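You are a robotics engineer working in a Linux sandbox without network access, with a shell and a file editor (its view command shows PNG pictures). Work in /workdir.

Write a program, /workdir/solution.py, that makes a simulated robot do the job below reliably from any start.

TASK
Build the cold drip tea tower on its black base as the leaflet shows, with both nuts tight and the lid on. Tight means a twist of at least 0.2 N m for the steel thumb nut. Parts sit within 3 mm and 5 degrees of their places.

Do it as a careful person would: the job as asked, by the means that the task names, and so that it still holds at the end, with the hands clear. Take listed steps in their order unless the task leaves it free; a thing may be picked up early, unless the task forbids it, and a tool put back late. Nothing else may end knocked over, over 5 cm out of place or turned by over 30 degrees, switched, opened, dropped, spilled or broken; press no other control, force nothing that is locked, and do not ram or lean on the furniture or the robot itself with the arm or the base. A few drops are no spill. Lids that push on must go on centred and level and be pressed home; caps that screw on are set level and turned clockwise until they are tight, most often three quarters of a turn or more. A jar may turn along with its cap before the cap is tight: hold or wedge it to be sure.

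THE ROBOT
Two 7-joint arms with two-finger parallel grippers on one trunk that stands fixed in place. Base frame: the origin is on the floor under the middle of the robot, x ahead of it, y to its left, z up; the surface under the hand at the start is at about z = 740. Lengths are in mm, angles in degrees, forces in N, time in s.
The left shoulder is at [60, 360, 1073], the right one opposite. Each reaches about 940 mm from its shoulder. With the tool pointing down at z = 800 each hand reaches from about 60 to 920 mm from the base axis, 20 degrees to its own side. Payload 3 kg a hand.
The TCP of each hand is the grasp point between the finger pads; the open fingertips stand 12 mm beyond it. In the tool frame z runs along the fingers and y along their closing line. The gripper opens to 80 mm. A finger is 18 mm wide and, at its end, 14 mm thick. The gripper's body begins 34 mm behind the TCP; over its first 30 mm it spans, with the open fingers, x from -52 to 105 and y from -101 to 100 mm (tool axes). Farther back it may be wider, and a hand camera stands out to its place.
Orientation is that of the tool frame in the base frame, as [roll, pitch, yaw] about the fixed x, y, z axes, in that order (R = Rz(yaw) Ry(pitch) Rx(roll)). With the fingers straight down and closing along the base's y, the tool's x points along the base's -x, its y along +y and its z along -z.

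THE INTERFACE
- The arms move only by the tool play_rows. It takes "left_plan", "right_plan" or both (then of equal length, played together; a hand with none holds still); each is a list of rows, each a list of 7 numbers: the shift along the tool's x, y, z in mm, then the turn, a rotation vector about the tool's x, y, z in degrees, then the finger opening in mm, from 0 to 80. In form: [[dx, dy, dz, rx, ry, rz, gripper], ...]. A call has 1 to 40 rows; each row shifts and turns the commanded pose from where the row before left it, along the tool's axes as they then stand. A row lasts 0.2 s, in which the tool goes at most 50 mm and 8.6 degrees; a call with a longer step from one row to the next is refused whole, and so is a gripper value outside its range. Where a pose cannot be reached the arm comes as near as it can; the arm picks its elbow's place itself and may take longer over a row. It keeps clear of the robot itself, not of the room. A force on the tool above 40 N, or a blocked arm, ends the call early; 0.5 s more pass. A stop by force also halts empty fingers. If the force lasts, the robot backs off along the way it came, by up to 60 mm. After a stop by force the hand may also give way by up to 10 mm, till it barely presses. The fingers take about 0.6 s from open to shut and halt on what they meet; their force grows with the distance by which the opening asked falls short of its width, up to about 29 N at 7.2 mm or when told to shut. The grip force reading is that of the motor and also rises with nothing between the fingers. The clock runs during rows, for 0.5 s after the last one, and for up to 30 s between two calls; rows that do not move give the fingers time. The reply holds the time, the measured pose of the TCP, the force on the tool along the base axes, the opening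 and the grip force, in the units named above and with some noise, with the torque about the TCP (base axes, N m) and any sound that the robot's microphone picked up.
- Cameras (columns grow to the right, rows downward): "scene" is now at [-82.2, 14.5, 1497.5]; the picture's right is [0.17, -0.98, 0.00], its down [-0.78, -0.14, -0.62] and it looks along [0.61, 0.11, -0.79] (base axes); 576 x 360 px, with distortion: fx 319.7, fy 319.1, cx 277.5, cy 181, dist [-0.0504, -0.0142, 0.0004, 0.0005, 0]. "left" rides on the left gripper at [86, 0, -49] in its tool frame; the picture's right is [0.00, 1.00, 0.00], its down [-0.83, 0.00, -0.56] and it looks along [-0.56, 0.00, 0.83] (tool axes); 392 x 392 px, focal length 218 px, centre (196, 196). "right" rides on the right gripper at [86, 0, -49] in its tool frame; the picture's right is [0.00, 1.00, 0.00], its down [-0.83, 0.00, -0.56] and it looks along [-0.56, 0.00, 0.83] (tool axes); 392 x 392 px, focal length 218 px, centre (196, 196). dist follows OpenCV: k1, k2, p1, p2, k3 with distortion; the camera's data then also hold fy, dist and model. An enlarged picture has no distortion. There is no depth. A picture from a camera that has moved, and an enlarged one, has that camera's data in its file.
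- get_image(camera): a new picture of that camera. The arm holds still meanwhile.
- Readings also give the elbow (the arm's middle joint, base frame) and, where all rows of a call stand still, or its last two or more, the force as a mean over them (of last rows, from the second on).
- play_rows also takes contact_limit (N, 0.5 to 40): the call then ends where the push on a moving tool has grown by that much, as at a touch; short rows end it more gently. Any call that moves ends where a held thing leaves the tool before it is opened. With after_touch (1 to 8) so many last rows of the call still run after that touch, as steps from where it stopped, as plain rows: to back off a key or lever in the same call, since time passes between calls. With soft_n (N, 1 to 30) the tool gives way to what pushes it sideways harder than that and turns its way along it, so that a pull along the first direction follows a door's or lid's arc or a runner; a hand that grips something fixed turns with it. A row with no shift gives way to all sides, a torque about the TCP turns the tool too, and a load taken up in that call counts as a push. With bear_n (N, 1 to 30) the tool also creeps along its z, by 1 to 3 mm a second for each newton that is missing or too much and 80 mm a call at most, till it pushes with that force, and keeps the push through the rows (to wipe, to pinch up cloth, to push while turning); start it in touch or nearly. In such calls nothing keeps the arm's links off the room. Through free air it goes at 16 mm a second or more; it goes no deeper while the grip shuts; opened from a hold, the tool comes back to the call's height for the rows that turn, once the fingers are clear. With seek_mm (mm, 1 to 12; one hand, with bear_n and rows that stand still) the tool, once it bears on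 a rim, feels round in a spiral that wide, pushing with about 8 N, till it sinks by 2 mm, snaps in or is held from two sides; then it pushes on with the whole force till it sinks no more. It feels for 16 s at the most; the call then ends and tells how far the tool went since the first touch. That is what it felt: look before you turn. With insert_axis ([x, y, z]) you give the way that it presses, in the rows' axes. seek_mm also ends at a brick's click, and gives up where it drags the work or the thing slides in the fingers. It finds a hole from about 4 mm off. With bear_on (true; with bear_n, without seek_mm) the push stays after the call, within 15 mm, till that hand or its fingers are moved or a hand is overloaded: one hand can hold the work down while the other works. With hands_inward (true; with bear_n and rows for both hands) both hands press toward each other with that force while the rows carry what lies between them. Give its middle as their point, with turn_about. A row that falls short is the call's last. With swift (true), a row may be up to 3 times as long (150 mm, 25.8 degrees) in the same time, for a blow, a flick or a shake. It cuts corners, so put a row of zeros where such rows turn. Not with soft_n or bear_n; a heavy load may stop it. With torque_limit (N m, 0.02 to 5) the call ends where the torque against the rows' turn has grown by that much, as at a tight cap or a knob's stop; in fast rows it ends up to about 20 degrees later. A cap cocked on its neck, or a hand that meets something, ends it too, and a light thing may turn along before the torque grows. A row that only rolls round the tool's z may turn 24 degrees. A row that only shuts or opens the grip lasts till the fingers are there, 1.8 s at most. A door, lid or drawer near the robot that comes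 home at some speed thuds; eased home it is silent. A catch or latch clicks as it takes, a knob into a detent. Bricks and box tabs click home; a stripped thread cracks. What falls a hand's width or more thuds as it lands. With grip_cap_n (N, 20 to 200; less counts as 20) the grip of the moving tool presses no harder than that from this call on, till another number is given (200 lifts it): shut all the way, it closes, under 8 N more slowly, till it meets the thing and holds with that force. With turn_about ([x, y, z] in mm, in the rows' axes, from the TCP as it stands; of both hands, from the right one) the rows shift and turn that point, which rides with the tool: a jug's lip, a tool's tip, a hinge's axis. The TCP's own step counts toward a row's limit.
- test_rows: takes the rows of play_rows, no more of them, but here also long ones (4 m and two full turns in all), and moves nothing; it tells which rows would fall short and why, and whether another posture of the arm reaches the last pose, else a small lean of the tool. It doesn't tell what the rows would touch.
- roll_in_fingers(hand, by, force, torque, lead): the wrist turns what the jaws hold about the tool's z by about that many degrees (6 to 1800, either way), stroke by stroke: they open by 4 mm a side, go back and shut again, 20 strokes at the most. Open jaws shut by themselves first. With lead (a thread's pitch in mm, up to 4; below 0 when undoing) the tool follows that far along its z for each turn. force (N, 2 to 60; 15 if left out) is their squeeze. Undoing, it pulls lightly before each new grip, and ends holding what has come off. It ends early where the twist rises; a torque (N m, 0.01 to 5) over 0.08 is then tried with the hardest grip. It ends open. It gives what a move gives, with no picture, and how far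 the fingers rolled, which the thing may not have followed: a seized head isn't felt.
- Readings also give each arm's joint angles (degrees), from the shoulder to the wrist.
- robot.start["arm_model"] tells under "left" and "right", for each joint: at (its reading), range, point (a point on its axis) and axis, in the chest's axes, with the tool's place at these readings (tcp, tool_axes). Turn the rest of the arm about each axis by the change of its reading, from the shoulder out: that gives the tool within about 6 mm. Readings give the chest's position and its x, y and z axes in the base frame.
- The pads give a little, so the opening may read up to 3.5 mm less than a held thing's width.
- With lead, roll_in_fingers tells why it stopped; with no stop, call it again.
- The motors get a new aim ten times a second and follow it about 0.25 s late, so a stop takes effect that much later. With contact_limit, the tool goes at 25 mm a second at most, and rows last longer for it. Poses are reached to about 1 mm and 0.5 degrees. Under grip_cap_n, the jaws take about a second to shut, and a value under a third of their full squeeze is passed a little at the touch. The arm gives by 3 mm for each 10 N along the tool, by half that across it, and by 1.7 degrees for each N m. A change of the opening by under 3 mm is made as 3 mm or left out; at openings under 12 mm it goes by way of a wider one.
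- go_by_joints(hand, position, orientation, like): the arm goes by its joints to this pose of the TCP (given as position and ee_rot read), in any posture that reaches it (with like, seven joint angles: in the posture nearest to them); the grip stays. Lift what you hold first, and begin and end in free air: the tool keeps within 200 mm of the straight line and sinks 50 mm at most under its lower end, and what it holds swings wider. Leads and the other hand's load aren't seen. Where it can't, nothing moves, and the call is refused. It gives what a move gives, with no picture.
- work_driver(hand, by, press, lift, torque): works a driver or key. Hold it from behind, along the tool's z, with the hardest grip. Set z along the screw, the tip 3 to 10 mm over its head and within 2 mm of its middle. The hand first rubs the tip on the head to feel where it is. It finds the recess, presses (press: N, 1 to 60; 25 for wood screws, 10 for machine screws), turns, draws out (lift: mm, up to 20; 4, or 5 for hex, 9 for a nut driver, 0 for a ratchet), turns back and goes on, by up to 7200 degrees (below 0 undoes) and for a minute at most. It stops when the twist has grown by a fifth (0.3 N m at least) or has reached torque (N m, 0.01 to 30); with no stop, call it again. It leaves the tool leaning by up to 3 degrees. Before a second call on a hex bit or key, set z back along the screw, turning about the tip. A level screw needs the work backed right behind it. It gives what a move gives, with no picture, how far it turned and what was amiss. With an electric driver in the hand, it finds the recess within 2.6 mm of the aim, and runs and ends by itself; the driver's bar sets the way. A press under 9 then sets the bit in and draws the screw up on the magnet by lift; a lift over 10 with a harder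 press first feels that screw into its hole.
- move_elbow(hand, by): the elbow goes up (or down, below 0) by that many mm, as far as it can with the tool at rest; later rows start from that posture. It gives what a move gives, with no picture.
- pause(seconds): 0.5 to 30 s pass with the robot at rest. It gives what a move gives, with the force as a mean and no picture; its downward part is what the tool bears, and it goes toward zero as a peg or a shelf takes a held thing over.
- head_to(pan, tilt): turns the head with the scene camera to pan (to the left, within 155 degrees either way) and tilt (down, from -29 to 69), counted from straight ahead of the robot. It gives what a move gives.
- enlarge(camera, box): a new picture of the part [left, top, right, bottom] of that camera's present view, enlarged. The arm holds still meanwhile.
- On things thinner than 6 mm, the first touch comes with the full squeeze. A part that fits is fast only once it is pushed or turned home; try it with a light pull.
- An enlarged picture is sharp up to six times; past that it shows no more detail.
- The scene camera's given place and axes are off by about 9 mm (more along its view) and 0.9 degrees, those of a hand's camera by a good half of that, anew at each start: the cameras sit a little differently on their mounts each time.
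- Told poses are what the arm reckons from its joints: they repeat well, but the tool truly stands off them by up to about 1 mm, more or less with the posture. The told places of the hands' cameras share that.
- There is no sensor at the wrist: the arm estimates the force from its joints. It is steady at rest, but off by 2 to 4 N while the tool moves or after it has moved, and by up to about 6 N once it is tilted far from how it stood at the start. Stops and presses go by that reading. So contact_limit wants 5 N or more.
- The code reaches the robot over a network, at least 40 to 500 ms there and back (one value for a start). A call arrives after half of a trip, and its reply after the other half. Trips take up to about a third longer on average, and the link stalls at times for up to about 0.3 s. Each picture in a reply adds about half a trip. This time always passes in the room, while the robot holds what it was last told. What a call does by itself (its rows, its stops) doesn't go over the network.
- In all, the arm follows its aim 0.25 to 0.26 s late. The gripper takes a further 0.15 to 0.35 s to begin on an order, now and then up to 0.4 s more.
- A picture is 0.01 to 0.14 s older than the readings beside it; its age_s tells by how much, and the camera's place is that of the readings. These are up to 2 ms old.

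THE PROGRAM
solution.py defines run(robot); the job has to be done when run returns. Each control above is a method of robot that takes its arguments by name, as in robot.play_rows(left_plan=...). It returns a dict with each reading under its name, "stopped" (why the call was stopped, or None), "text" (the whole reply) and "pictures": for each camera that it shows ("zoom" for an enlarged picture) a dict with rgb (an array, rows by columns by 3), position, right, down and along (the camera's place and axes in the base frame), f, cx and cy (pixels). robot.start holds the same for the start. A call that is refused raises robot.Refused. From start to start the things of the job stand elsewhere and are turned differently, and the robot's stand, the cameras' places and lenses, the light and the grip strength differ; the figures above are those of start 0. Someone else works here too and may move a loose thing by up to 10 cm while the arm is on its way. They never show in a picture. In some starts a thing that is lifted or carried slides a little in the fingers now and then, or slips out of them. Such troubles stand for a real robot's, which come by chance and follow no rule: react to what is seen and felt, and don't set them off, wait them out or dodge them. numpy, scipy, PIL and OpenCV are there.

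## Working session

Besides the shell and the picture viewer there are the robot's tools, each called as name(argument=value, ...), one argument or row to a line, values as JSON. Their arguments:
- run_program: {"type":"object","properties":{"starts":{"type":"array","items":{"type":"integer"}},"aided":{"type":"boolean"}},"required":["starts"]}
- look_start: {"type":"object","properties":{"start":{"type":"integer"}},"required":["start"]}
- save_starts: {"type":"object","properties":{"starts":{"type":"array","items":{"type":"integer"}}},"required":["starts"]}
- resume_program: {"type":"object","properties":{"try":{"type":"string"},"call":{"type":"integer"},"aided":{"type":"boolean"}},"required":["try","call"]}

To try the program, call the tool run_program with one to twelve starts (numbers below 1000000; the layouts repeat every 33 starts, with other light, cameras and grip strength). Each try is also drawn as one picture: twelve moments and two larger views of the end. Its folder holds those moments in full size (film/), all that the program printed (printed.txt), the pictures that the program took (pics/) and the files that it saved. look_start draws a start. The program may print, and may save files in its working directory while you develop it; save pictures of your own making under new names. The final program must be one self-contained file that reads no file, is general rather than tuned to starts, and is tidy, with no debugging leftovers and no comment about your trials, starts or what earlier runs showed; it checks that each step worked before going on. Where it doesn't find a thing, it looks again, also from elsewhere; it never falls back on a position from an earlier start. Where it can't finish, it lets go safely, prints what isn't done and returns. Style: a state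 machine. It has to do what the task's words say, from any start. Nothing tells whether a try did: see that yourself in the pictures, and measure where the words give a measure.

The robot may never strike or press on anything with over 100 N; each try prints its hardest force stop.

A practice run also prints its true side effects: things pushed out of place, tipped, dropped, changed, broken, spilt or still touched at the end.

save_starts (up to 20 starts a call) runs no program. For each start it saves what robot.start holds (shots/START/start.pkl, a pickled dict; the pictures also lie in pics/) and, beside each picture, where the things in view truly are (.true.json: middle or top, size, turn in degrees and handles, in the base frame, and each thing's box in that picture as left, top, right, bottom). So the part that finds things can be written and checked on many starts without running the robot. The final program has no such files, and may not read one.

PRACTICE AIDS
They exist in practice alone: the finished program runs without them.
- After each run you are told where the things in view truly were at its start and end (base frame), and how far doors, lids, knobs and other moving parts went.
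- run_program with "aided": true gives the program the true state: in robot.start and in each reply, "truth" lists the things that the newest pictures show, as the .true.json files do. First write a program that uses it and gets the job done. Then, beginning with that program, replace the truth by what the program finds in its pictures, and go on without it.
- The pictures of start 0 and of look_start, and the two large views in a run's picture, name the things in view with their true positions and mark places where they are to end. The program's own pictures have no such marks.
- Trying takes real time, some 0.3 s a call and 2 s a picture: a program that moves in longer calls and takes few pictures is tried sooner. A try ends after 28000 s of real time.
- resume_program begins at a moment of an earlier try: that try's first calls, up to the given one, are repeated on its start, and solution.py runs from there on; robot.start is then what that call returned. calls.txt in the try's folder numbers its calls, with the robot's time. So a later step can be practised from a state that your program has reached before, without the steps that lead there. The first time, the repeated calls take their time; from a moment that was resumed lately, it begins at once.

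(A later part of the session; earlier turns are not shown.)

```bash
cd /workdir && cat src/g_task.py
```

```text
# ---------------------------------------------------------------------------------------------
# The job
# ---------------------------------------------------------------------------------------------

class State(enum.Enum):
    """Each value is the name of the Builder's method for that state."""
    PARK = "park"
    FIND_BASE = "find_base"
    CALIBRATE = "calibrate"
    SURVEY = "survey"
    CHOOSE = "choose"
    APPROACH = "approach"
    GRASP = "grasp"
    LOOK_AROUND = "look_around"
    LIFT = "lift"
    SET_DOWN = "set_down"
    CARRY = "carry"
    ALIGN = "align"
    INSERT = "insert"
    TIGHTEN = "tighten"
    SETTLE = "settle"
    RELEASE = "release"
    CHECK = "check"
    RECOVER = "recover"
    ABANDON = "abandon"
    FINISH = "finish"
    DONE = "done"


OVER_PARTS, OVER_ALL = TABLE + 100, TABLE + 285
GAP = 7.0                   # between a part and its support, for the last look
SLIDE = 4.0                 # how far the part may slide in the fingers after that look
NUT_TORQUE, NUT_PITCH = 0.35, 1.25
WELL_PLACED, PLACED = 1.8, 3.0
MOST_TROUBLES, MOST_PICKS, MOST_REGRIPS = 9, 24, 2      # for each part
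MOST_ENDINGS = 4
# Where a part is aimed, try after try, beside the measured middle of its seat.
NUDGES = ((0, 0), (0, 0), (0.9, 0), (-0.5, 0.8), (-0.5, -0.8), (-1.7, 0), (0.9, 1.5), (0.9, -1.5))
QUARTERS = [(x, y, x + 220, y + 220) for x in (0, 172) for y in (0, 172)]
# Where a hand looks at the table from: x, y outwards on its own side, z, yaw inwards, tilt.
VIEWPOINTS = ((470, 220, 1230, 0, -15), (680, 150, 1120, 0, -15), (380, 330, 1120, 60, -5),
              (640, 300, 1120, 110, -5), (420, 60, 1130, -50, -10))


class Builder:
    """The state machine: each state is a method that returns the next state."""

    def __init__(self, robot):
        self.robot, self.scene = robot, Scene()
        self.arms = [Arm(robot, "left"), Arm(robot, "right")]
        self.planner = Planner(self.scene, self.arms)
        self.steps = list(STEPS)    # those still to do
        self.count = Counter()      # of the troubles and tries with the present part
        self.arm = self.pick = None
        self.direct = False         # whether the pick takes the part straight into the tower
        self.tight = False          # whether the present part, if a nut, has reached its torque

    def run(self):
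        state = State.PARK
        while state is not State.DONE:
            try:
                state = getattr(self, state.value)()
            except (Trouble, self.robot.Refused, ArithmeticError, np.linalg.LinAlgError) as trouble:
                print(f"{state.value}, {self.step.part if self.steps else 'at the end'}: {trouble}")
                state = self.after_trouble(state)
        left = ", ".join(step.part for step in self.steps)
        print(f"Not done; these are not in the tower: {left}." if left else "The tower is built.")

    def after_trouble(self, state):
        if state in (State.ABANDON, State.FINISH):
            self.count["endings"] += 1
            return State.FINISH if self.count["endings"] < MOST_ENDINGS else State.DONE
        self.count["troubles"] += 1
        if self.count["troubles"] > MOST_TROUBLES:
            return State.ABANDON
        if state in (State.APPROACH, State.GRASP, State.LOOK_AROUND):
            self.planner.failed.append(self.pick)
        return state if state in (State.PARK, State.FIND_BASE, State.CALIBRATE) else State.RECOVER

    @property
    def step(self):
        return self.steps[0]

    @property
    def is_nut(self):
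        return kind(self.step.part) == "nut"

    @property
    def is_shelf(self):
        return kind(self.step.part) == "shelf"

    # ----- moving and looking

    def other(self, arm):
        return self.arms[arm is self.arms[0]]

    def floor(self):
        return OVER_PARTS if "leaflet" in self.scene.places else OVER_ALL

    def stow(self, arm):
        if apart(arm.pose, arm.home)[0] > 10:
            other = self.other(arm)
            cloud = np.vstack([cloud_of(self.scene.bodies()), other.chain.cloud(other.joints)])
            arm.travel(arm.home, cloud, self.floor())

    def travel(self, arm, goal):
        self.stow(self.other(arm))
        arm.travel(goal, self.planner.cloud(arm), self.floor())

    def back_off(self, arm):
        """Takes the hand and its load up, as far as the arm can, till they are clear of what is near."""
        near = "base" in self.scene.places and self.scene.over_base(arm.pose[:3, 3], 20)
        way = (self.scene.tower_top() + 23 if near else OVER_PARTS) - lowest(arm.pose, arm.corners())
        if arm.pose[2, 3] < OVER_ALL + 60:
            arm.glide(backed(arm.aim, max(way, 25.0)), 15.0)

    def measure_load(self, view):
        """Finds out how the part sits in the fingers, and tells whether it is seen there."""
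        fit = measure_held(view, self.arm.load)
        if fit.quality < 0.6:
            self.arm.refresh()
        if fit.quality > 0.4:
            self.arm.load = Body(self.arm.load.shape, fit.pose)
        return fit.quality > 0.4

    def load_in(self, view):
        """Measures the held part, and returns it where the picture shows it."""
        if not self.measure_load(view):
            raise Trouble("the part is not seen in the fingers")
        return Body(self.arm.load.shape, view.tool @ self.arm.load.pose)

    def locate_base(self, view, held=()):
        if not self.scene.locate("base", [view], held):
            raise Trouble("the base is not where it was")

    def over_seat(self, height):
        """The tool pose that holds the part's foot at this height over its support's."""
        shape, pose = self.arm.held
        return shape.aligned(self.scene.seat(self.step, height), pose) @ inverse(self.arm.load.pose)

    def height_of(self, z):
        return z - self.scene.places[self.step.support][2, 3]

    def foot_height(self):
        return self.height_of(self.arm.held.pose[2, 3])

    def rest_height(self):
        """The lowest height to which the fingers can take the part's foot."""
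        fingertips = self.height_of(lowest(self.arm.pose, finger_shape(0).corners))
        return max(self.step.seat, self.foot_height() - fingertips + self.step.rim + 1.2)

    # ----- getting ready

    def park(self):
        for arm in self.arms:
            arm.rise(max(0.0, OVER_ALL + 40 - arm.pose[2, 3]))
        for arm in self.arms:
            self.stow(arm)
        return State.FIND_BASE

    def find_base(self):
        camera = Camera()
        for pan, tilt in ((0, 50), (20, 45), (-20, 55)):
            self.robot.head_to(pan=pan, tilt=tilt)
            view = View(self.robot.get_image(camera="scene")["pictures"]["scene"], camera)
            for fit in Chart([view], [], cell=4.0).candidates(SHAPES["base"], 1):
                if fit.quality > SEEN:
                    self.scene.places["base"] = fit.pose
                    return State.CALIBRATE
        raise Trouble("the base is not seen")

    def calibrate(self):
        """Each hand's camera finds its own mount from pictures of the base."""
        for arm in self.arms:
            sightings, base, arm.camera.mount = [], self.scene.places["base"], np.eye(4)
            for pose in self.planner.views_of_base(arm):
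                self.travel(arm, pose)
                if not sightings:
                    chart = Chart([arm.look()], [], base[:2, 3] - 280, base[:2, 3] + 280)
                    fits = chart.candidates(SHAPES["base"], 1)
                    base = fits[0].pose if fits and fits[0].quality > SEEN else base
                view = arm.look(arm.frame_around(apply(base, ROUGH_BASE.corners * 1.15)))
                fit, sighting = sight_base(view, base, 25.0)
                if fit.quality > 0.6:
                    sightings.append(sighting)
                    base, miss = calibrate(arm.camera, sightings, base)
                    self.scene.places["base"] = base
            if len(sightings) < 4 or miss > 1.0:
                raise Trouble(f"the {arm.side} camera's pictures of the base do not agree")
        return State.SURVEY

    def survey(self):
        """Looks over the table, from one place after another, till every thing is found."""
        scene, part, views = self.scene, self.step.part, []
        for index, (x, y, z, yaw, tilt) in enumerate(VIEWPOINTS):
            for arm in self.arms[::-1]:
                self.travel(arm, tool_pose((x, y * arm.outwards, z), -yaw * arm.outwards, tilt))
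                views += [arm.look(box) for box in QUARTERS]
            views = [view for view in views if not view.camera.dazzled] or views
            # Fallen parts are harder to make out, so they are judged from more sides.
            if index >= scene.disturbed and scene.find_all(self.step, views):
                break
        for name in ("leaflet", part):
            if name not in scene.places:
                scene.mistakes.clear()
                raise Trouble(f"the {name} is not seen")
        return State.CHOOSE

    # ----- taking a part

    def choose(self):
        if self.step.part not in self.scene.places:
            return State.SURVEY
        self.count["picks"] += 1
        if self.count["picks"] > MOST_PICKS:
            return State.ABANDON
        self.pick, self.direct = self.planner.choose(self.step)
        self.arm = self.pick.arm
        return State.APPROACH

    def approach(self):
        """Comes over the part and looks whether it and its neighbours are as they were."""
        arm, scene = self.arm, self.scene
        planned = dict(scene.places)
        arm.set_fingers(self.pick.grip.opening)
        self.travel(arm, backed(self.pick.pose, self.pick.lift))
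        if not self.sight_part(scene.disturbed):
            return State.LOOK_AROUND
        scene.review([arm.look()])
        return State.GRASP if self.follow_part(planned) else State.CHOOSE

    def sight_part(self, may_have_fallen):
        """Measures the part from close by, and tells whether it is there."""
        name, scene = self.step.part, self.scene
        in_doubt = may_have_fallen and not scene.in_seat(self.step, scene.places[name])
        views = [self.arm.look_at(scene.body(name), room=1.6 if in_doubt else 1.1)]
        if not shown(views, scene.body(name), scene.bodies(name), 0.25):
            return True
        return scene.inspect(name, views) if in_doubt else scene.confirm(name, views)

    def follow_part(self, planned):
        """Moves the pick along with the part, and tells whether things are still much as planned."""
        before, now = planned[self.step.part], self.scene.places[self.step.part]
        turns = self.is_shelf or posture(now) == 1 or posture(now) != posture(before)
        change = now @ inverse(before) if turns else frame((now - before)[:3, 3])
        self.pick = self.pick._replace(pose=change @ self.pick.pose)
        moved = max(apart(pose, self.scene.places[name])[0] for name, pose in planned.items())
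        return max(moved, apart(change, np.eye(4))[1]) < 8

    def grasp(self):
        """Goes down to the part, with a look at it half way and one at the end, and shuts the fingers."""
        name, arm, scene = self.step.part, self.arm, self.scene
        arm.go(backed(self.pick.pose, self.pick.lift))
        up = way_out(self.pick.pose)
        for way, pace in ((35.0, 5.0), (0.0, 2.5)):
            if arm.lower([((arm.pose - self.pick.pose)[:3, 3] @ up - way, pace)], up=up):
                raise Trouble("the hand met something on its way to the part")
            planned = dict(scene.places)
            there = self.sight_part(scene.disturbed and way > 0)
            if not (there and self.follow_part(planned)):
                arm.go(backed(arm.aim, self.pick.lift - way), 25.0)
                return State.CHOOSE if there else State.LOOK_AROUND
            arm.steer(backed(self.pick.pose, way), tolerance=0.7, tries=2)
        # The fingers will centre the part between them, and leave it as it is in the other two ways.
        pose = SHAPES[name].aligned(scene.places[name], self.pick.pose)
        planned, found = inverse(self.pick.pose) @ pose, inverse(arm.pose) @ pose
        load = Body(SHAPES[name], shifted(planned, (found - planned)[:3, 3] * [1, 0, 1]))
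        if not arm.take(load, self.pick.grip):
            raise Trouble("the fingers did not shut on the part")
        del scene.places[name]
        scene.mistakes.clear()
        self.count["nudges"] = self.count["setbacks"] = 0
        return State.LIFT

    def look_around(self):
        """The part is not under the hand; it may have been moved."""
        name, scene = self.step.part, self.scene
        scene.mistakes.append(scene.middle(name))
        del scene.places[name]
        if not scene.find(name, [self.arm.look()], scene.mistakes[-1], scene.disturbed):
            raise Trouble("the part is not where it was")
        return State.CHOOSE

    def lift(self):
        """Lifts the part; one that has been taken again in its seat stays in there."""
        step, arm = self.step, self.arm
        if self.direct and self.scene.in_seat(step, arm.held.pose):
            if self.is_nut:
                return State.TIGHTEN
            arm.rise(2.0)
            self.load_in(arm.look_at(arm.held))
            return State.INSERT
        arm.go(backed(arm.aim, self.pick.lift), 25.0)
        return State.CARRY if self.direct else State.SET_DOWN

    def set_down(self):
        """Puts the part on a free spot from which it can be taken anew."""
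        step, arm, opening = self.step, self.arm, self.pick.grip.opening
        self.measure_load(arm.look_at(arm.held))
        rest = self.planner.relay(step, self.pick, arm.load, self.planner.seaters(step))
        if rest is None:
            raise Trouble("there is no free spot for the part")
        letting_go = rest.tool @ arm.load.pose
        self.travel(arm, backed(rest.tool, rest.lift))
        view = arm.look()
        doubt = 5 if self.measure_load(view) else 25
        self.scene.review([view], [arm.held])
        if overlap(Body(arm.load.shape, rest.pose), self.scene.bodies()) > -12:
            raise Trouble("the spot for the part is no longer free")
        goal, fingers = letting_go @ inverse(arm.load.pose), finger_shape(round(opening)).corners
        goal = shifted(goal, max(0.0, TABLE + 1.5 - lowest(goal, fingers)) * UP)
        arm.go(backed(goal, rest.lift))
        spare = min(4.0, lowest(goal, fingers) - TABLE - 1.5)
        arm.lower([(rest.lift - 1 - doubt, 5.0), (1 + doubt + spare, 0.8)], up=way_out(goal))
        if arm.pose[2, 3] > goal[2, 3] + doubt:
            raise Trouble("the part met something over the table")
        self.scene.places[step.part] = rest.pose
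        arm.let_go(opening)
        arm.go(backed(arm.aim, rest.lift), 25.0)
        return State.CHOOSE

    # ----- putting it into the tower

    def carry(self):
        """Brings the part over the tower and measures both."""
        step, arm, seat = self.step, self.arm, self.scene.seat(self.step)
        seated, merit = self.planner.seating(arm, step, inverse(arm.load.pose), self.pick.grip.width + 6)
        if not np.isfinite(merit) or not workable(seated):
            return State.SET_DOWN
        over = shifted(seated, (self.scene.tower_top() + 25 - seat[2, 3]) * UP)
        if self.is_shelf:
            # It would hide the posts, so it is held aside: away from the hand, or towards the arm.
            side = (seat - seated)[:3, 3] + (arm.chain.shoulder - seat[:3, 3]) / 100
            over = shifted(over, 77 * np.sign(side @ seat[:3, 1]) * seat[:3, 1])
        self.travel(arm, over)
        view = arm.look()
        self.locate_base(view, [self.load_in(view)])
        return State.ALIGN

    def align(self):
        """Holds the part just over its seat, looks at both, and steers the one over the other."""
        step, arm, scene = self.step, self.arm, self.scene
        if self.foot_height() > step.entry + GAP + 3:
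            arm.go(self.over_seat(max(step.entry + GAP, self.height_of(scene.tower_top() + 12))), 15.0)
            if arm.lower([(self.foot_height() - step.entry - GAP, 4.0)]):
                raise Trouble("the part met something over its place")
        corners = arm.load.shape.corners
        around = [apply(arm.held.pose, corners * [1.3, 1.3, 0.8]),
                  apply(scene.seat(step, step.entry - 8), corners * [1.3, 1.3, 0])]
        view = arm.look(arm.frame_around(np.vstack(around)))
        held = [self.load_in(view)]
        if not self.is_shelf and not scene.adjust(step.support, [view], held):
            self.locate_base(arm.look(), held)
        goal = shifted(self.over_seat(step.entry + GAP - 3), (*NUDGES[self.count["nudges"]], 0))
        if apart(arm.pose, goal)[0] > 12:
            raise Trouble("the part and its seat are far apart")
        arm.steer(goal, arm.load.pose[:3, 3])
        return State.INSERT

    def insert(self):
        """Lowers the part into its seat; if it catches, lifts it for another try."""
        step, arm, height = self.step, self.arm, self.foot_height()
        if self.is_nut:
            arm.lower([(height - step.seat, 0.7)])
            if abs(self.foot_height() - step.entry) < 2.5:
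                arm.feel_in()
            if self.foot_height() < step.entry - 2.5:
                return State.TIGHTEN
        else:
            inside, nearly = min(height, step.entry - 3), self.rest_height() + 2
            caught = arm.lower([(height - inside, 0.8), (inside - nearly, max(1.0, (inside - nearly) / 30))])
            home = self.rest_height() + SLIDE
            if caught and self.is_shelf and home < self.foot_height() < step.entry - 2:
                arm.feel_in()
            if self.foot_height() < home:
                return State.SETTLE
        self.count["nudges"] += 1
        if self.count["nudges"] >= len(NUDGES):
            self.count["nudges"] = 0
            raise Trouble("the part does not go in")
        arm.rise(step.entry + GAP - self.foot_height(), 6.0)
        return State.ALIGN

    def tighten(self):
        step, arm = self.step, self.arm
        self.scene.places[step.part] = self.scene.seat(step)
        deepest = arm.pose[2, 3] - (self.foot_height() - step.seat) - 2.5
        for _ in range(5):
            self.tight = arm.screw(NUT_TORQUE, NUT_PITCH)
            if arm.stopped or arm.pose[2, 3] < deepest:
                break
        return State.RELEASE

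    def settle(self):
        """Uses the seat's play to bring the part nearer to the tower's middle, and presses it home."""
        step, arm, rest = self.step, self.arm, self.rest_height()
        inwards = self.scene.place(step) - self.scene.seat(step)[:3, 3]
        arm.steer(shifted(self.over_seat(rest + 2), inwards / 2), arm.load.pose[:3, 3], tries=3)
        arm.lower([(self.foot_height() - rest + step.press / 2 * (rest <= step.seat), 0.6)], step.press)
        if self.foot_height() > rest + SLIDE:
            raise Trouble("the part does not go home")
        return State.RELEASE

    def release(self):
        step, arm = self.step, self.arm
        self.scene.places[step.part] = self.scene.seat(step)
        arm.let_go(self.pick.grip.width + (16 if step.rim else 6))
        arm.rise(max(45.0, self.scene.tower_top() + 35 - arm.pose[2, 3]), 15.0)
        if self.is_nut:
            arm.unwind()
        return State.CHECK

    def check(self):
        """Measures the part against the tower; one that sits badly or is not tight is taken again."""
        step, arm, scene = self.step, self.arm, self.scene
        self.locate_base(arm.look_at(*scene.tower()))
        if not scene.find_in_tower(step, [arm.look_at(scene.body(step.part))]):
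            raise Trouble("the part is not seen in its place")
        pose = scene.places[step.part]
        allowed = WELL_PLACED if self.count["regrips"] < MOST_REGRIPS else PLACED
        off = (pose[:3, 3] - scene.place(step)) * (UP if self.is_nut else 1)    # a thread centres its nut
        if length(off) > allowed or lean(pose) > 3 or self.is_nut and not self.tight:
            self.count["regrips"] += 1
            return State.CHOOSE
        scene.built.append(step.part)
        del self.steps[0]
        self.count, self.tight, self.planner.failed = Counter(), False, []
        return State.CHOOSE if self.steps else State.FINISH

    # ----- after a trouble, and at the end

    def recover(self):
        """Backs off; a part that is still held is tried again, any other is looked for anew."""
        step, arm, scene = self.step, self.arm, self.scene
        if arm is None:
            return State.SURVEY
        arm.refresh()
        if not arm.load:
            arm.set_fingers(max(arm.opening, self.pick.grip.width + 6))
        for each in self.arms:
            self.back_off(each)
        if arm.load:
            self.count["setbacks"] += 1
            return State.CARRY if self.direct and self.count["setbacks"] == 1 else State.SET_DOWN
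        scene.disturbed = True
        scene.places.pop(step.part, None)
        if scene.over_base(arm.pose[:3, 3]):
            if scene.find_in_tower(step, [arm.look_at(Body(SHAPES[step.part], scene.seat(step)))]):
                return State.CHECK
        return State.SURVEY

    def abandon(self):
        """Gives the job up; a part that is still held is put on the table."""
        if self.arm and self.arm.load:
            self.back_off(self.arm)
            self.set_down()
        return State.FINISH

    def finish(self):
        for arm in self.arms:
            if arm.load:
                arm.lower([(lowest(arm.pose, arm.corners()) - TABLE + 3, 3.0)])
                arm.let_go(arm.width + 10)
            self.back_off(arm)
        for arm in self.arms:
            self.stow(arm)
        return State.DONE


def run(robot):
    Builder(robot).run()
```

```bash
cd /workdir && cat src/e_scene.py
```

```text
# ---------------------------------------------------------------------------------------------
# The things on the table
# ---------------------------------------------------------------------------------------------

# A part goes into its support at x along it.  Its foot meets the support at the height "entry"
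# and comes to rest at the height "seat", where it is pressed with "press" N.  The fingertips
# have to stay over the height "rim".  Heights are counted from the support's foot.
Step = namedtuple("Step", "part support x entry seat press rim", defaults=(TOUCH, 0.0))
NUT_SEAT = UPPER_SHOULDER + SHELF_THICKNESS
STEPS = (
    Step("flask", "base", 0.0, RING_TOP, PLATE_TOP),
    Step("dark shelf", "base", 0.0, UPPER_SHOULDER, LOWER_SHOULDER),
    Step("green glass", "dark shelf", 0.0, SHELF_THICKNESS, SHELF_THICKNESS - SPIGOT),
    Step("sieve", "green glass", 0.0, GREEN_HEIGHT, GREEN_FLOOR, rim=GREEN_HEIGHT),
    Step("pale shelf", "base", 0.0, POST_TOP, UPPER_SHOULDER),
    Step("first nut", "base", -POST_X, POST_TOP, NUT_SEAT),
    Step("second nut", "base", POST_X, POST_TOP, NUT_SEAT),
    Step("blue glass", "pale shelf", 0.0, SHELF_THICKNESS, SHELF_THICKNESS - SPIGOT),
    Step("lid", "blue glass", 0.0, BLUE_HEIGHT, BLUE_HEIGHT - LID_PLUG, press=12.0),
)
# The plainest parts are looked for first, so that the others cannot be mistaken for them.
SEARCH_ORDER = ("blue glass", "green glass", "flask", "pale shelf", "dark shelf", "lid", "sieve",
                "first nut", "second nut")
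WORK_AREA = ((170, -520), (1040, 560))
SEEN = 0.5                  # the least match of a thing that counts as seen


def kind(name):
    return name.split()[-1]


def away_from(points, shape, fits):
    """The fits that do not have the shape's middle at one of the points."""
    return [fit for fit in fits if all(length(apply(fit.pose, shape.middle) - at) > 12 for at in points)]


class Scene:
    """Where the things are thought to be."""

    def __init__(self):
        self.places = {}            # the pose of each thing that has been found and is not held
        self.built = []             # the parts that are in the tower and have been checked
        self.table = None           # the outline of the table top
        self.disturbed = False      # whether parts may have fallen over
        self.mistakes = []          # points where the next part was not, though it had seemed so

    def body(self, name):
        return Body(SHAPES[name], self.places[name])

    def middle(self, name):
        return apply(self.places[name], SHAPES[name].middle)

    def bodies(self, *left_out):
        return [self.body(name) for name in self.places if name not in left_out]

    def tower(self):
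        return [self.body(name) for name in ["base", *self.built]]

    def over_base(self, point, margin=0.0):
        return (abs(apply(inverse(self.places["base"]), point)[:2]) < np.add((90, 60), margin)).all()

    def tower_top(self):
        return corners_of(*(body for body in self.bodies() if self.over_base(body.pose[:3, 3])))[:, 2].max()

    def seat(self, step, height=None):
        """A part's pose in the middle of its support, or at a height over it."""
        return self.places[step.support] @ frame((step.x, 0, step.seat if height is None else height))

    def place(self, step):
        """The point where a part's foot belongs, however its support sits in the tower."""
        return np.r_[apply(self.places["base"], (step.x, 0, 0))[:2], self.seat(step)[2, 3]]

    def in_seat(self, step, pose):
        """Whether a part at that pose has entered its seat."""
        foot = inverse(self.seat(step, step.entry)) @ pose
        return length(foot[:2, 3]) < 4 and step.seat - step.entry - 4 < foot[2, 3] < -2 and lean(foot) < 10

    def put(self, name, pose):
        """Notes a thing's pose; the whole tower goes along with any of its parts."""
        old = self.places.get(name, pose)
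        pose = SHAPES[name].aligned(pose, old)
        if name == "base" or name in self.built:
            turn = bearing(pose[:3, 0]) - bearing(old[:3, 0]) if SHAPES[name].symmetry == 180 else 0.0
            change = frame((*pose[:2, 3], 0), turn) @ frame((*-old[:2, 3], 0))
            for member in {"base", *self.built} & set(self.places):
                self.places[member] = change @ self.places[member]
        if name not in self.places or name not in ("base", *self.built):
            self.places[name] = pose

    def target(self, name):
        """The shape by which a thing is measured, and the bodies that may hide it."""
        if name == "base":
            return Tower(self.tower()), self.bodies("base", *self.built)
        return SHAPES[name], self.bodies(name)

    def accept(self, name, views, fits, held=()):
        """Notes the fit that matches best, if it matches well enough, and tells whether it does."""
        shape, others = self.target(name)
        twins = [self.middle(other) for other in self.places if other != name and kind(other) == kind(name)]
        fits = away_from(twins, shape, fits)
        bodies = [Body(shape, fit.pose) for fit in fits]
        matches = np.array([fit.quality for fit in fits])
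        for index in np.flatnonzero(matches > SEEN - 0.2):
            matches[index] += 0.2 * colour_match(views, bodies[index], [*others, *held])
            if shape.colour == "edge":      # steel mirrors the table, which blurs its outline
                matches[index] += 0.15 * bareness(views, bodies[index], [*others, *held])
        if matches.max(initial=0) < SEEN:
            return False
        # Of two outlines that both match, the longer one explains more of the picture.
        sizes = [sum(len(view.outline(body, others)[0]) for view in views) for body in bodies]
        self.put(name, fits[np.argmax((matches - SEEN) * sizes)].pose)
        return True

    def find_table(self, views):
        chart = Chart(views, self.bodies(), cell=8.0)
        seen = cv2.morphologyEx(np.uint8(chart.layer("table", 0) > 0.5), cv2.MORPH_OPEN, np.ones((5, 5)))
        things = [body.pose[:2, 3] for body in self.bodies()]
        self.table = cv2.convexHull(np.float32([*chart.cells[seen > 0], *things]))

    def on_table(self, point, margin):
        return cv2.pointPolygonTest(self.table, (float(point[0]), float(point[1])), True) > margin

    def find_leaflet(self, views):
        others = self.bodies("leaflet")
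        for rough in Chart(views, others, cell=4.0).candidates(SHAPES["leaflet"], 1):
            if rough.quality > 0.4:
                leaflet = Body(SHAPES["leaflet"], rough.pose)
                self.places["leaflet"] = measure(views, leaflet, others, reach=45.0, turn=7.0).pose

    def find(self, name, views, around=None, fallen=False, reach=150.0):
        """Looks for a thing on the table, everywhere or around a point, standing or also fallen."""
        shape, others = self.target(name)
        low, high = WORK_AREA if around is None else (around[:2] - reach - 120, around[:2] + reach + 120)
        allowed = None if around is None else lambda cells: length(cells - around[:2]) < reach
        chart = Chart(views, others, low, high)
        standing = [(measure(views, Body(shape, rough.pose), others, reach=9.0), rough.quality)
                    for rough in chart.candidates(shape, 5, allowed)]
        standing = [(fit.quality + colours, fit) for fit, colours in standing if fit.quality > SEEN - 0.15]
        fits = [max(standing, key=lambda entry: entry[0])[1]] if standing else []
        if fallen:
            for point in chart.blobs(shape, 10 if shape.colour == "edge" else 3, allowed):
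                fits += measure_fallen(views, shape, point, others) if self.on_table(point, -10) else []
            fits = [fit for fit in fits if self.on_table(apply(fit.pose, shape.middle), 0)]
        return self.accept(name, views, away_from(self.mistakes, shape, fits))

    def find_all(self, step, views):
        """Looks for every thing whose place is not known, and tells whether all of them are known now."""
        if self.disturbed:
            self.locate("base", views)
            for name in self.review(views):
                del self.places[name]
        if "leaflet" not in self.places:
            self.find_leaflet(views)
        for name in SEARCH_ORDER:
            if name not in self.places:
                self.find(name, views, fallen=self.disturbed)
        if self.disturbed and step.part not in self.places and not self.find_in_tower(step, views):
            self.find_on_top(step.part, views)
        self.find_table(views)
        return len(self.places) == len(SHAPES)

    def find_on_top(self, name, views):
        """Looks for a part on the base plate and the shelves; their own edges match half of any outline."""
        (shape, others), fits = self.target(name), []
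        for board in (body for body in others if body.shape.symmetry == 180):
            x, y, top = board.shape.boxes[0][1]
            for spot in grid((-0.7 * x, 0, 0.7 * x), (-y / 2, y / 2) if y > 36 else [0], [top]):
                fits += measure_fallen(views, shape, apply(board.pose, spot), others, 36.0)
        fits = [fit for fit in fits if fit.quality > SEEN + 0.1]
        return self.accept(name, views, away_from(self.mistakes, shape, fits))

    def find_in_tower(self, step, views):
        """Looks for a part in its seat, or caught on the way into it."""
        shape, others = self.target(step.part)
        seated = measure(views, Body(shape, self.seat(step)), others, 3.0, 2.0)
        offsets = grid(span(3, 1.5), span(3, 1.5), np.arange(0, step.entry - step.seat + 4, 1.5))
        rough = next(search(views, shape, [seated.pose], offsets, others, 1.5))
        slack = resting_slack(shape, rough, side=1.0, height=3.0, tilt=3.0)
        caught = refine(views, Body(shape, rough), others, slack)
        return self.accept(step.part, views, [caught if caught.quality > seated.quality + 0.1 else seated])

    def confirm(self, name, views, held=()):
        """Measures a thing where it is thought to be, and tells whether it is there."""
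        shape, others = self.target(name)
        fit = measure(views, Body(shape, self.places[name]), [*others, *held], 12.0)
        return self.accept(name, views, [fit], held)

    def inspect(self, name, views):
        """Decides anew in which way a part rests where it is."""
        (shape, others), body = self.target(name), self.body(name)
        point = np.r_[self.middle(name)[:2], lowest(body.pose, shape.corners)]
        fits = [measure(views, body, others), *measure_fallen(views, shape, point, others, 18.0)]
        if len(shape.leans) > 1 and point[2] < TABLE + PLATE_TOP + 5 and overlap(body, others) > -10:
            fits += measure_propped(views, shape, point, others)
        return self.accept(name, views, fits)

    def locate(self, name, views, held=()):
        """Measures a thing; if it has been moved, looks around for it."""
        return self.confirm(name, views, held) or self.find(name, views, self.places[name][:3, 3])

    def review(self, views, held=()):
        """Locates the parts for later steps that the pictures show well, and names those that are gone."""
        gone = []
        for name in (step.part for step in STEPS[len(self.built) + 1:] if step.part in self.places):
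            known = self.body(name)
            if shown(views, known, [*self.bodies(name), *held]):
                doubt = min(length(view.eye - known.pose[:3, 3]) for view in views) / 30
                if not self.locate(name, views, held):
                    gone.append(name)
                elif length(corners_of(self.body(name)) - corners_of(known)).max() < doubt:
                    self.places[name] = known.pose
        return gone

    def adjust(self, name, views, held):
        """Corrects a thing's pose by what little of it the pictures show; tells whether it is there."""
        body = self.body(name)
        slack = resting_slack(*body, side=0.8, height=0.2, turn=0.15)
        fit = refine(views, body, [*self.bodies(name), *held], slack, (1.6, 1.1, 0.7))
        if fit.quality > 0.4:
            self.put(name, fit.pose)
        return fit.quality > 0.4
```

```bash
cd /workdir && cat src/c_vision.py
```

```text
# ---------------------------------------------------------------------------------------------
# Pictures
# ---------------------------------------------------------------------------------------------

# A colour is a stretch in (log red/green, log blue/green) counted from the table's own colour,
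# with a tolerance, and a range of log brightness counted from the table's.
COLOURS = {
    "table": ((0.0, 0.0), (0.01, -0.01), 0.035, (-0.9, 0.4)),
    "amber": ((0.56, -0.45), (0.80, -1.30), 0.12, (-1.6, 0.4)),
    "green": ((-0.28, -0.33), (-0.45, -0.50), 0.12, (-1.4, 0.3)),
    "blue": ((-0.12, 0.25), (-0.34, 0.42), 0.09, (-1.2, 0.4)),
    "walnut": ((0.20, 0.01), (0.50, -0.28), 0.08, (-1.3, 0.1)),
    "pale": ((0.14, -0.17), (0.23, -0.38), 0.055, (-0.35, 0.8)),
    "brass": ((0.08, -0.15), (0.35, -1.10), 0.11, (-1.3, 1.0)),
    "steel": ((0.075, 0.04), (0.0, 0.18), 0.035, (-0.5, 1.2)),
    "paper": ((0.075, 0.03), (0.11, 0.02), 0.04, (-0.5, 0.8)),
    "black": ((0.05, 0.10), (0.12, 0.03), 0.06, (-2.5, -0.45)),
}
TABLE_TINT = (0.01, -0.19)

Marks = namedtuple("Marks", "points planes noise worth")


def sample(image, pixels):
    """The image at pixel coordinates (whose whole numbers are pixel corners); 0 outside it."""
    flat = (pixels.reshape(-1, 2) - 0.5).astype(np.float32)
    padded = np.zeros((len(flat) // 256 + 1, 256, 2), np.float32)
    padded.reshape(-1, 2)[:len(flat)] = flat
    values = cv2.remap(image, padded, None, cv2.INTER_LINEAR, borderMode=cv2.BORDER_CONSTANT)
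    return values.reshape(-1, *image.shape[2:])[:len(flat)].reshape(*pixels.shape[:-1], *image.shape[2:])


class Camera:
    """A camera's calibration: how its true pose and colours differ from the told ones."""

    def __init__(self):
        self.mount = np.eye(4)      # the true pose in the frame of the told one
        self.offsets = []           # of the told pose from the one that the tool's readings give
        self.tints = [TABLE_TINT]
        self.glare = []             # of each picture, the share that is blown out to white

    @property
    def dazzled(self):
        return sum(self.glare) > 0.15 * len(self.glare)

    def nominal_pose(self, told):
        if not self.offsets:
            return told
        offset = np.median(self.offsets, axis=0)
        return pose_of(told[:3, 3] - offset[:3], rotation(-offset[3:]) @ told[:3, :3])


class View:
    """One picture, with its geometry, its colours and its edges."""

    def __init__(self, picture, camera):
        self.rgb, self.camera = picture["rgb"], camera
        axes = np.array([picture["right"], picture["down"], picture["along"]], float).T
        self.told = pose_of(picture["position"], Rotation.from_matrix(axes).as_matrix())
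        self.focal = np.array([picture["f"], picture.get("fy", picture["f"])])
        self.centre = np.array([picture["cx"], picture["cy"]])
        self.radial = picture.get("dist", (0, 0))[:2]
        self.size = np.array(self.rgb.shape[1::-1])
        self.riders = []            # bodies that ride with the camera, in its nominal frame
        self.cache = {}
        camera.glare.append(np.mean(self.rgb >= 250))
        self.place()

    def place(self):
        self.nominal = self.camera.nominal_pose(self.told)
        self.pose = self.nominal @ self.camera.mount
        self.eye = self.pose[:3, 3]

    def blockers(self, bodies):
        return [Body(body.shape, self.nominal @ body.pose) for body in self.riders] + list(bodies)

    def project(self, points):
        local = (points - self.eye) @ self.pose[:3, :3]
        flat = local[..., :2] / np.maximum(local[..., 2:], 1.0)
        if any(self.radial):
            square = np.minimum((flat ** 2).sum(-1, keepdims=True), 2.0)
            flat = flat * (1 + self.radial[0] * square + self.radial[1] * square ** 2)
        return np.clip(self.centre + self.focal * flat, -2e4, 2e4)

    def contains(self, pixels, border=0.0):
        return ((pixels > border) & (pixels < self.size - border)).all(-1)

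    def grain(self, points):
        """The width of a pixel at these points."""
        return (points - self.eye) @ self.pose[:3, 2] / self.focal[0]

    def tones(self):
        """Tint and brightness of each pixel, counted from those of the table."""
        logs = np.log(cv2.GaussianBlur(self.rgb.astype(np.float32), (0, 0), 0.8) + 4)
        tones = np.dstack([logs[..., 0] - logs[..., 1], logs[..., 2] - logs[..., 1], logs.mean(2)])
        pixels = tones[::3, ::3].reshape(-1, 3)
        pixels = pixels[pixels[:, 2] > 4.2]
        known = self.camera.tints[1:]
        tint = np.median(known or self.camera.tints, axis=0)
        if len(known) < 3:
            near = pixels[length(pixels[:, :2] - tint) < 0.11]
            greenest = near[near[:, 0] <= np.percentile(near[:, 0], 30)] if len(near) > 50 else near
            tint = np.median(greenest[:, :2], axis=0) if len(greenest) else tint
        for _ in range(4):
            table = pixels[length(pixels[:, :2] - tint) < 0.03]
            if len(table) < 0.08 * self.size.prod() / 9:
                return tones - np.float32([*np.median(known or self.camera.tints, axis=0), 4.8])
            tint = table[:, :2].mean(0)
        self.camera.tints.append(tint)
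        return tones - np.float32([*tint, np.median(table[:, 2])])

    def colour(self, name):
        """For each pixel, from 0 to 1, how well it has that colour."""
        if name not in self.cache:
            light = self.tones[..., 2]
            if name == "hole":
                self.cache[name] = np.clip((cv2.dilate(light, np.ones((9, 9))) - light - 0.3) / 0.6, 0, 1)
            elif name == "edge":
                self.cache[name] = np.clip(length(np.dstack(self.slopes(0.9))) / 8 - 0.5, 0, 1)
            else:
                start, end, tolerance, (darkest, brightest) = COLOURS[name]
                tint, along = self.tones[..., :2] - start, np.subtract(end, start)
                share = np.clip(tint @ along / (along @ along), 0, 1)
                miss = length(tint - share[..., None] * along) / tolerance
                miss += np.maximum(0, np.maximum(darkest - light, light - brightest)) / 0.15
                self.cache[name] = np.exp(-miss ** 3 / 2).astype(np.float32)
        return self.cache[name]

    def slopes(self, blur):
        """The three channels' gradients along the picture's x and y."""
        smooth = cv2.GaussianBlur(self.rgb.astype(np.float32), (0, 0), blur)
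        return [cv2.Sobel(smooth, cv2.CV_32F, dx, 1 - dx, scale=blur / 8) for dx in (1, 0)]

    def directions(self, blur):
        """For each pixel, the edge's direction as a doubled angle, weighted from 0 to 1."""
        gx, gy = self.slopes(max(0.7, blur / 2))
        xx, yy, xy = (gx * gx).sum(2), (gy * gy).sum(2), (gx * gy).sum(2)
        doubled = np.dstack([xx - yy, 2 * xy]) / (xx + yy + 9.0)[..., None]
        return cv2.GaussianBlur(doubled, (0, 0), max(0.5, blur / 2))

    def outline(self, body, others):
        """The body's edge points that this picture should show, with their normals in it."""
        points, tangents = outline_of(body, self.eye, self.blockers(others))
        pixels = self.project(points)
        seen = self.contains(pixels, 3)
        along = unit(self.project(points[seen] + 0.01 * tangents[seen]) - pixels[seen])
        return points[seen], np.stack([-along[:, 1], along[:, 0]], 1)

    def share(self, body, others):
        """How much of the body's outline this picture should show, from 0 to 1."""
        if not self.contains(self.project(body.pose[:3, 3]), -100):
            return 0.0
        return len(self.outline(body, others)[0]) / max(len(outline_of(body, self.eye, [])[0]), 1)

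    def marks(self, body, others, reach):
        """The picture's edges within reach of the body's outline, and how many were looked for.

        Each mark is a point of the body and the plane through the eye, in the camera's axes,
        in which the picture shows it.  Marks are worth more where few edges run their way.
        """
        points, normals = self.outline(body, others)
        if len(points) < 5:
            return Marks(np.zeros((0, 3)), np.zeros((0, 3)), np.zeros(0), np.zeros(0)), 0
        if "slopes" not in self.cache:
            self.cache["slopes"] = self.slopes(0.9)
        grain, pixels = self.grain(points), self.project(points)
        width = np.maximum(reach / grain, 1.5)[:, None]
        steps = np.linspace(-1.3, 1.3, 2 * int(min(width.max() * 2, 40)) + 5)
        probes = pixels[:, None] + (width * steps)[..., None] * normals[:, None]
        gx, gy = (sample(image, probes) for image in self.cache["slopes"])
        nx, ny = normals[:, None, :1], normals[:, None, 1:]
        across, along = length(gx * nx + gy * ny), length(gy * nx - gx * ny)
        peak = (across[:, 1:-1] >= across[:, 2:]) & (across[:, 1:-1] > across[:, :-2])
        peak &= (across > 1.5 * along + 1.2)[:, 1:-1]
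        merit = peak * np.sqrt(across[:, 1:-1]) * np.exp(-0.5 * steps[1:-1] ** 2)
        rows, best = np.arange(len(points)), merit.argmax(1) + 1
        a, b, c = (across[rows, best + shift] for shift in (-1, 0, 1))
        fine = np.clip(0.5 * (a - c) / np.minimum(a - 2 * b + c, -1e-6), -1, 1)
        found = pixels + normals * width * (steps[best] + fine * (steps[1] - steps[0]))[:, None]
        rays = (found - self.centre) / self.focal
        planes = unit(np.column_stack([normals, -(normals * rays).sum(1)]))
        good = (merit.max(1) > 0) & self.contains(found, 2)
        noise = np.hypot(0.3 * grain, 0.08) * np.sqrt(1 + 16 / np.maximum(b, 1) ** 2)
        spread = normals.T @ normals / len(points) + 0.05 * np.eye(2)
        worth = (normals @ np.linalg.inv(spread) * normals).sum(1)
        own = apply(inverse(body.pose), points)
        return Marks(own[good], planes[good], noise[good], 0.55 * worth[good]), len(points)

    def free_mask(self, others):
        """1 where none of the other bodies covers the picture."""
        mask = np.ones(self.rgb.shape[:2], np.float32)
        for body in self.blockers(others):
            for hull in body.shape.hulls:
                corners = apply(body.pose, hull)
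                corners = corners[self.grain(corners) > 0.02]
                if len(corners) > 2:
                    cv2.fillConvexPoly(mask, cv2.convexHull(self.project(corners).astype(np.int32)), 0.0)
        return cv2.erode(mask, np.ones((7, 7)))


# ---------------------------------------------------------------------------------------------
# Measuring a thing by its outline
# ---------------------------------------------------------------------------------------------

Fit = namedtuple("Fit", "pose quality")
Sighting = namedtuple("Sighting", "view marks weight")


def misses(marks, view, pose):
    """How far each mark's point lies off its plane, and how that changes as the body moves."""
    planes = marks.planes @ view.pose[:3, :3].T
    miss = ((apply(pose, marks.points) - view.eye) * planes).sum(1)
    local = planes @ pose[:3, :3]
    return miss, np.hstack([local, np.radians(np.cross(marks.points, local))])


def trust(marks, miss, reach):
    """The marks' weights: stray ones count little, and neighbours share their errors."""
    scale = np.maximum(reach / 3, 1.5 * marks.noise)
    return 1 / (marks.noise ** 2 * (1 + (miss / scale) ** 2) ** 2 * 4)


def refine(views, body, others, slack, reaches=(2.0, 1.2, 0.7), prior=None):
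    """Fits a body's pose to the pictures.

    slack is a 6 x 6 matrix whose columns are the motions, in the body's own axes, by which it
    is likely to be off the prior pose.  The quality is the share of its outline that was seen.
    """
    prior = body.pose if prior is None else prior
    pose = body.pose
    for reach in reaches:
        found = [view.marks(Body(body.shape, pose), others, reach) for view in views]
        for _ in range(4):
            away = inverse(prior) @ pose
            state = np.linalg.pinv(slack) @ np.r_[away[:3, 3], rotation_vector(away[:3, :3])]
            normal, pull = np.eye(6), -state
            for view, (marks, _) in zip(views, found):
                miss, change = misses(marks, view, pose)
                change, weight = change @ slack, trust(marks, miss, reach)
                normal += change.T @ (change * weight[:, None])
                pull -= change.T @ (miss * weight)
            pose = pose @ motion(slack @ np.linalg.solve(normal, pull))
    hits = sum(marks.worth[abs(misses(marks, view, pose)[0]) < 0.25 + 2 * marks.noise].sum()
               for view, (marks, _) in zip(views, found))
    return Fit(pose, hits / max(30, sum(count for _, count in found)))


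def search(views, shape, poses, offsets, others, step):
    """The poses, moved by the offsets, at which the outline matches: the best first, and no two alike."""
    fields = []
    for view in views:
        grain = view.grain(poses[0][:3, 3])
        fields.append(view.directions(min(12.0, 0.7 * step / max(grain, 0.01))))
    scores = np.zeros((len(poses), len(offsets)))
    for pose, total in zip(poses, scores):
        count = 0
        for view, field in zip(views, fields):
            points, normals = view.outline(Body(shape, pose), others)
            stride = len(points) // 160 + 1
            points, (nx, ny) = points[::stride], normals[::stride].T
            if len(points):
                seen = sample(field, view.project(points + offsets[:, None]))
                total += seen[..., 0] @ (nx * nx - ny * ny) + seen[..., 1] @ (2 * nx * ny)
                count += len(points)
        total /= max(count, 20)
    while scores.max() > -np.inf:
        turn, shift = np.unravel_index(scores.argmax(), scores.shape)
        yield shifted(poses[turn], offsets[shift])
        alike = [apart(pose, poses[turn])[1] < 20 for pose in poses]
        scores[np.ix_(alike, length(offsets - offsets[shift]) < 3.1 * step)] = -np.inf


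def resting_slack(shape, pose, side=5.0, height=0.4, turn=3.0, tilt=0.03):
    """The slack of a thing that rests on something level."""
    to_own = np.kron(np.eye(2), pose[:3, :3].T)
    turns = shape.symmetry is not None or posture(pose) == 1
    return to_own @ np.diag([side, side, height, tilt, tilt, turn if turns else 0.0])


def best_resting(views, shape, poses, others, reach, step, **slack):
    """The best fit of a resting shape within reach of any of the poses.

    The shadows and highlights of one that lies look much like its outline, so several are compared.
    """
    offsets = grid(span(reach, step), span(reach, step), [0])
    count = max(16 // len(views), 2) if posture(poses[0]) == 1 else 1
    fits = [refine(views, Body(shape, rough), others, resting_slack(shape, rough, **slack),
                   (1.6 * step, 1.1 * step, 0.7))
            for rough in itertools.islice(search(views, shape, poses, offsets, others, step), count)]
    return max(fits, key=lambda fit: fit.quality)


def measure(views, body, others, reach=6.0, turn=6.0):
    """Looks for a resting body within reach of where it is thought to be, and measures it."""
    shape, pose = body
    if posture(pose) == 1 or shape.symmetry in (180, 360):
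        yaws = span(turn, 1.5)
    else:
        yaws = span((shape.symmetry or 0) / 2, 5.0)
    poses = [turned_by(pose, yaw) for yaw in yaws]
    return best_resting(views, shape, poses, others, reach, max(1.0, reach / 9))


def shown(views, body, others, share=0.6):
    """Whether one of the pictures should show that share of the body's outline."""
    return any(view.share(body, others) > share for view in views)


def clearest(views, body, others, count):
    """The pictures that show most of the body, and show it largest."""
    merits = [view.share(body, others) ** 2 / max(view.grain(body.pose[:3, 3]), 0.2) for view in views]
    return [views[index] for index in np.argsort(merits)[::-1][:count] if merits[index] > 0]


def measure_fallen(views, shape, point, others, reach=27.0):
    """For each way in which the shape can rest, its best fit near the point."""
    views, fits = clearest(views, Body(shape, frame(point)), others, 4), []
    step = min(3.0, max(shape.radius / 15, reach / 18))
    for angle in shape.leans if views else ():
        lies = 0 < angle < 180
        yaws = np.arange(0, 180, 7.5) if lies or shape.symmetry == 180 else [0.0]
        for flip in (0, 180) if lies else (0,):
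            poses = [frame(point, flip + yaw) @ shape.resting(angle) for yaw in yaws]
            rough = best_resting(views, shape, poses, others, reach, step).pose
            fits.append(measure(views, Body(shape, rough), others, 4.0))
    return [fit for fit in fits if shown(views, Body(shape, fit.pose), others)
            and overlap(Body(shape, fit.pose), others) < shape.radius / 3]


def measure_propped(views, shape, point, others):
    """The fit, if there is one, of a round shape that has one end on the table and one on another body."""
    poses = [frame((*point[:2], TABLE), yaw) @ shape.resting(angle)
             for angle in range(20, 165, 8) for yaw in range(0, 360, 8)]
    fit = best_resting(views, shape, poses, others, 18.0, 2.0, height=0.7, tilt=3.0)
    return [fit] if abs(overlap(Body(shape, fit.pose), others)) < 4 else []


def measure_held(view, load):
    """Measures the pose, in the tool's frame, of a body in the fingers; it may have slid."""
    shape, held = load
    turn, offset = held[:3, :3].T, held[:3, 3]
    to_own = np.block([[turn, turn @ np.radians(np.cross(np.eye(3), offset)).T], [0 * turn, turn]])

    def fitted(pose, slide):
        slack = to_own @ np.diag([slide, 0.5, slide, 0.4, slide, 0.6])
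        return refine([view], Body(shape, pose), [], slack, (1.8, 1.1, 0.7))

    best = fitted(view.tool @ held, 0.6)
    for aside, swing, step in ((5, 12, 1.0), (16, 64, 1.5)):
        offsets = grid(span(aside, step), [0], np.arange(-aside, 14 + aside, step)) @ view.tool[:3, :3].T
        poses = [view.tool @ frame(pitch=pitch) @ held for pitch in span(swing, 3 * step)]
        fit = fitted(next(search([view], shape, poses, offsets, [], step)), 3.0)
        best = fit if fit.quality > best.quality + 0.06 else best
        if best.quality > 0.6:
            break
    return Fit(inverse(view.tool) @ best.pose, best.quality)


def colour_match(views, body, others=()):
    """How well the body's own colours show where it is thought to be, from 0 to 1."""
    total, weights = 0.0, 1e-6
    for view in views:
        mask = view.free_mask(others)
        for colour, points, weight in body.shape.patches:
            if colour != "hole" and (weight > 0) != (colour == "table"):
                pixels = view.project(apply(body.pose, points))
                free = sample(mask, pixels)
                total += weight * (sample(view.colour(colour), pixels) * free).mean()
                weights += max(weight, 0) * free.mean()
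    return total / weights


def bareness(views, body, others):
    """From -1 to 1, how much of what shows around a body is bare table."""
    shape, total, seen = body.shape, 0.0, 0.0
    ring = disc(shape.radius + 14, TABLE, shape.radius + 2) + apply(body.pose, shape.middle) * [1, 1, 0]
    for view in clearest(views, body, others, 4):
        pixels = view.project(ring)
        free = sample(view.free_mask([body, *others]), pixels)
        total += ((2 * sample(view.colour("table"), pixels) - 1) * free).mean()
        seen += free.mean()
    return total / max(seen, 0.3)


def sight_base(view, guess, reach):
    """Fits the bare base to one picture of a camera whose mount is not yet known."""
    poses = [guess @ frame(yaw=yaw) for yaw in span(6, 2.0)]
    offsets = grid(span(reach, 2.5), span(reach, 2.5), span(10, 5.0))
    pose = next(search([view], ROUGH_BASE, poses, offsets, [], 2.5))
    slack = np.diag([8.0, 8.0, 8.0, 1.0, 1.0, 3.0])
    pose = refine([view], Body(ROUGH_BASE, pose), [], slack, (6.0, 4.0, 2.5)).pose
    fit = refine([view], Body(SHAPES["base"], pose), [], slack, (2.0, 1.2, 0.8))
    marks = view.marks(Body(SHAPES["base"], fit.pose), [], 0.8)[0]
    return fit, Sighting(view, marks, trust(marks, misses(marks, view, fit.pose)[0], 0.8))


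def calibrate(camera, sightings, base):
    """Finds the camera's mount from its sightings of the base.

    Returns the base's pose, and the median miss in the sighting that agrees least.
    """
    spread = np.array([8.0, 8.0, 8.0, 0.8, 0.8, 0.8, 50.0, 50.0, 10.0])
    for _ in range(6):
        state = np.r_[camera.mount[:3, 3], rotation_vector(camera.mount[:3, :3]), 0, 0, 0]
        normal, pull, worst = np.diag(spread ** -2), -state / spread ** 2, 0.0
        for view, marks, weight in sightings:
            view.place()
            miss, change = misses(marks, view, base)
            local = apply(inverse(view.pose) @ base, marks.points)
            own = -np.hstack([marks.planes, np.radians(np.cross(local, marks.planes))])
            # The arm's own error differs a little from view to view; it is solved for and dropped.
            columns = np.hstack([own, change[:, [0, 1, 5]], own * [0.25, 0.25, 0.25, 0.04, 0.04, 0.04]])
            block, side = columns.T @ (columns * weight[:, None]), -columns.T @ (miss * weight)
            gain = block[:9, 9:] @ np.linalg.inv(block[9:, 9:] + np.eye(6))
            normal += block[:9, :9] - gain @ block[9:, :9]
            pull += side[:9] - gain @ side[9:]
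            worst = max(worst, float(np.median(abs(miss))))
        step = np.linalg.solve(normal, pull)
        camera.mount = camera.mount @ motion(step[:6])
        base = base @ frame((step[6], step[7], 0), step[8])
    return base, worst


# ---------------------------------------------------------------------------------------------
# Finding things by their colours
# ---------------------------------------------------------------------------------------------

class Chart:
    """The colours that some pictures show at each height over a stretch of the table."""

    def __init__(self, views, others, low=(170, -560), high=(1080, 640), cell=2.0):
        self.views, self.cell, self.low = views, cell, np.array(low, float)
        xs, ys = np.arange(low[0], high[0], cell), np.arange(low[1], high[1], cell)
        self.cells = grid(xs, ys).reshape(len(xs), len(ys), 2)
        self.masks = [view.free_mask(others) for view in views]
        self.layers = {}

    def layer(self, colour, height):
        if (colour, height) not in self.layers:
            points = np.dstack([self.cells, np.full(self.cells.shape[:2], TABLE + height)])
            total = 0.0
            for view, mask in zip(self.views, self.masks):
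                total += sample(np.dstack([view.colour(colour) * mask, mask]), view.project(points))
            self.layers[colour, height] = total[..., 0] / np.maximum(total[..., 1], 0.5)
        return self.layers[colour, height]

    def scores(self, patches):
        score = 0.0
        for colour, points, weight in patches:
            half = int(abs(points[:, :2]).max() / self.cell) + 1
            kernel = np.zeros((2 * half + 1, 2 * half + 1), np.float32)
            np.add.at(kernel, tuple(np.rint(points[:, :2] / self.cell).astype(int).T + half), 1 / len(points))
            layer = self.layer(colour, int(round(points[:, 2].mean() / 2)) * 2)
            score += weight * cv2.filter2D(layer, -1, kernel, borderType=cv2.BORDER_CONSTANT)
        return score / sum(weight for _, _, weight in patches if weight > 0)

    def peaks(self, score, count, allowed, least):
        """The indices of the best few cells that lie apart from each other."""
        score = np.where(allowed(self.cells), score, -1) if allowed else score.copy()
        for _ in range(count):
            index = np.unravel_index(score.argmax(), score.shape)
            if score[index] > least:
                yield index
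            score[length(self.cells - self.cells[index]) < 30] = -1

    def candidates(self, shape, count, allowed=None):
        """The places where the colours of the standing shape match best, as fits."""
        yaws = np.arange(0, shape.symmetry, 6.0) if (shape.symmetry or 0) > 30 else [0.0]
        scores = np.dstack([self.scores([(colour, apply(frame(yaw=yaw), points), weight)
                                         for colour, points, weight in shape.patches]) for yaw in yaws])
        return [Fit(frame([*self.cells[index], TABLE], yaws[scores[index].argmax()]), scores[index].max())
                for index in self.peaks(scores.max(2), count, allowed, 0.15)]

    def blobs(self, shape, count, allowed=None):
        """The points of the table where the shape's colour shows, with bare table around it."""
        height = min(shape.middle[2], abs(shape.corners[:, 0]).max()) * 0.7
        inside = self.scores([(shape.colour, disc(0.7 * shape.radius, height), 1.0)])
        around = self.scores([("table", disc(shape.radius + 25, height, shape.radius + 10), 1.0)])
        return [np.array([*self.cells[index], TABLE])
                for index in self.peaks(inside * (0.1 + around), count, allowed, 0.03)]
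```

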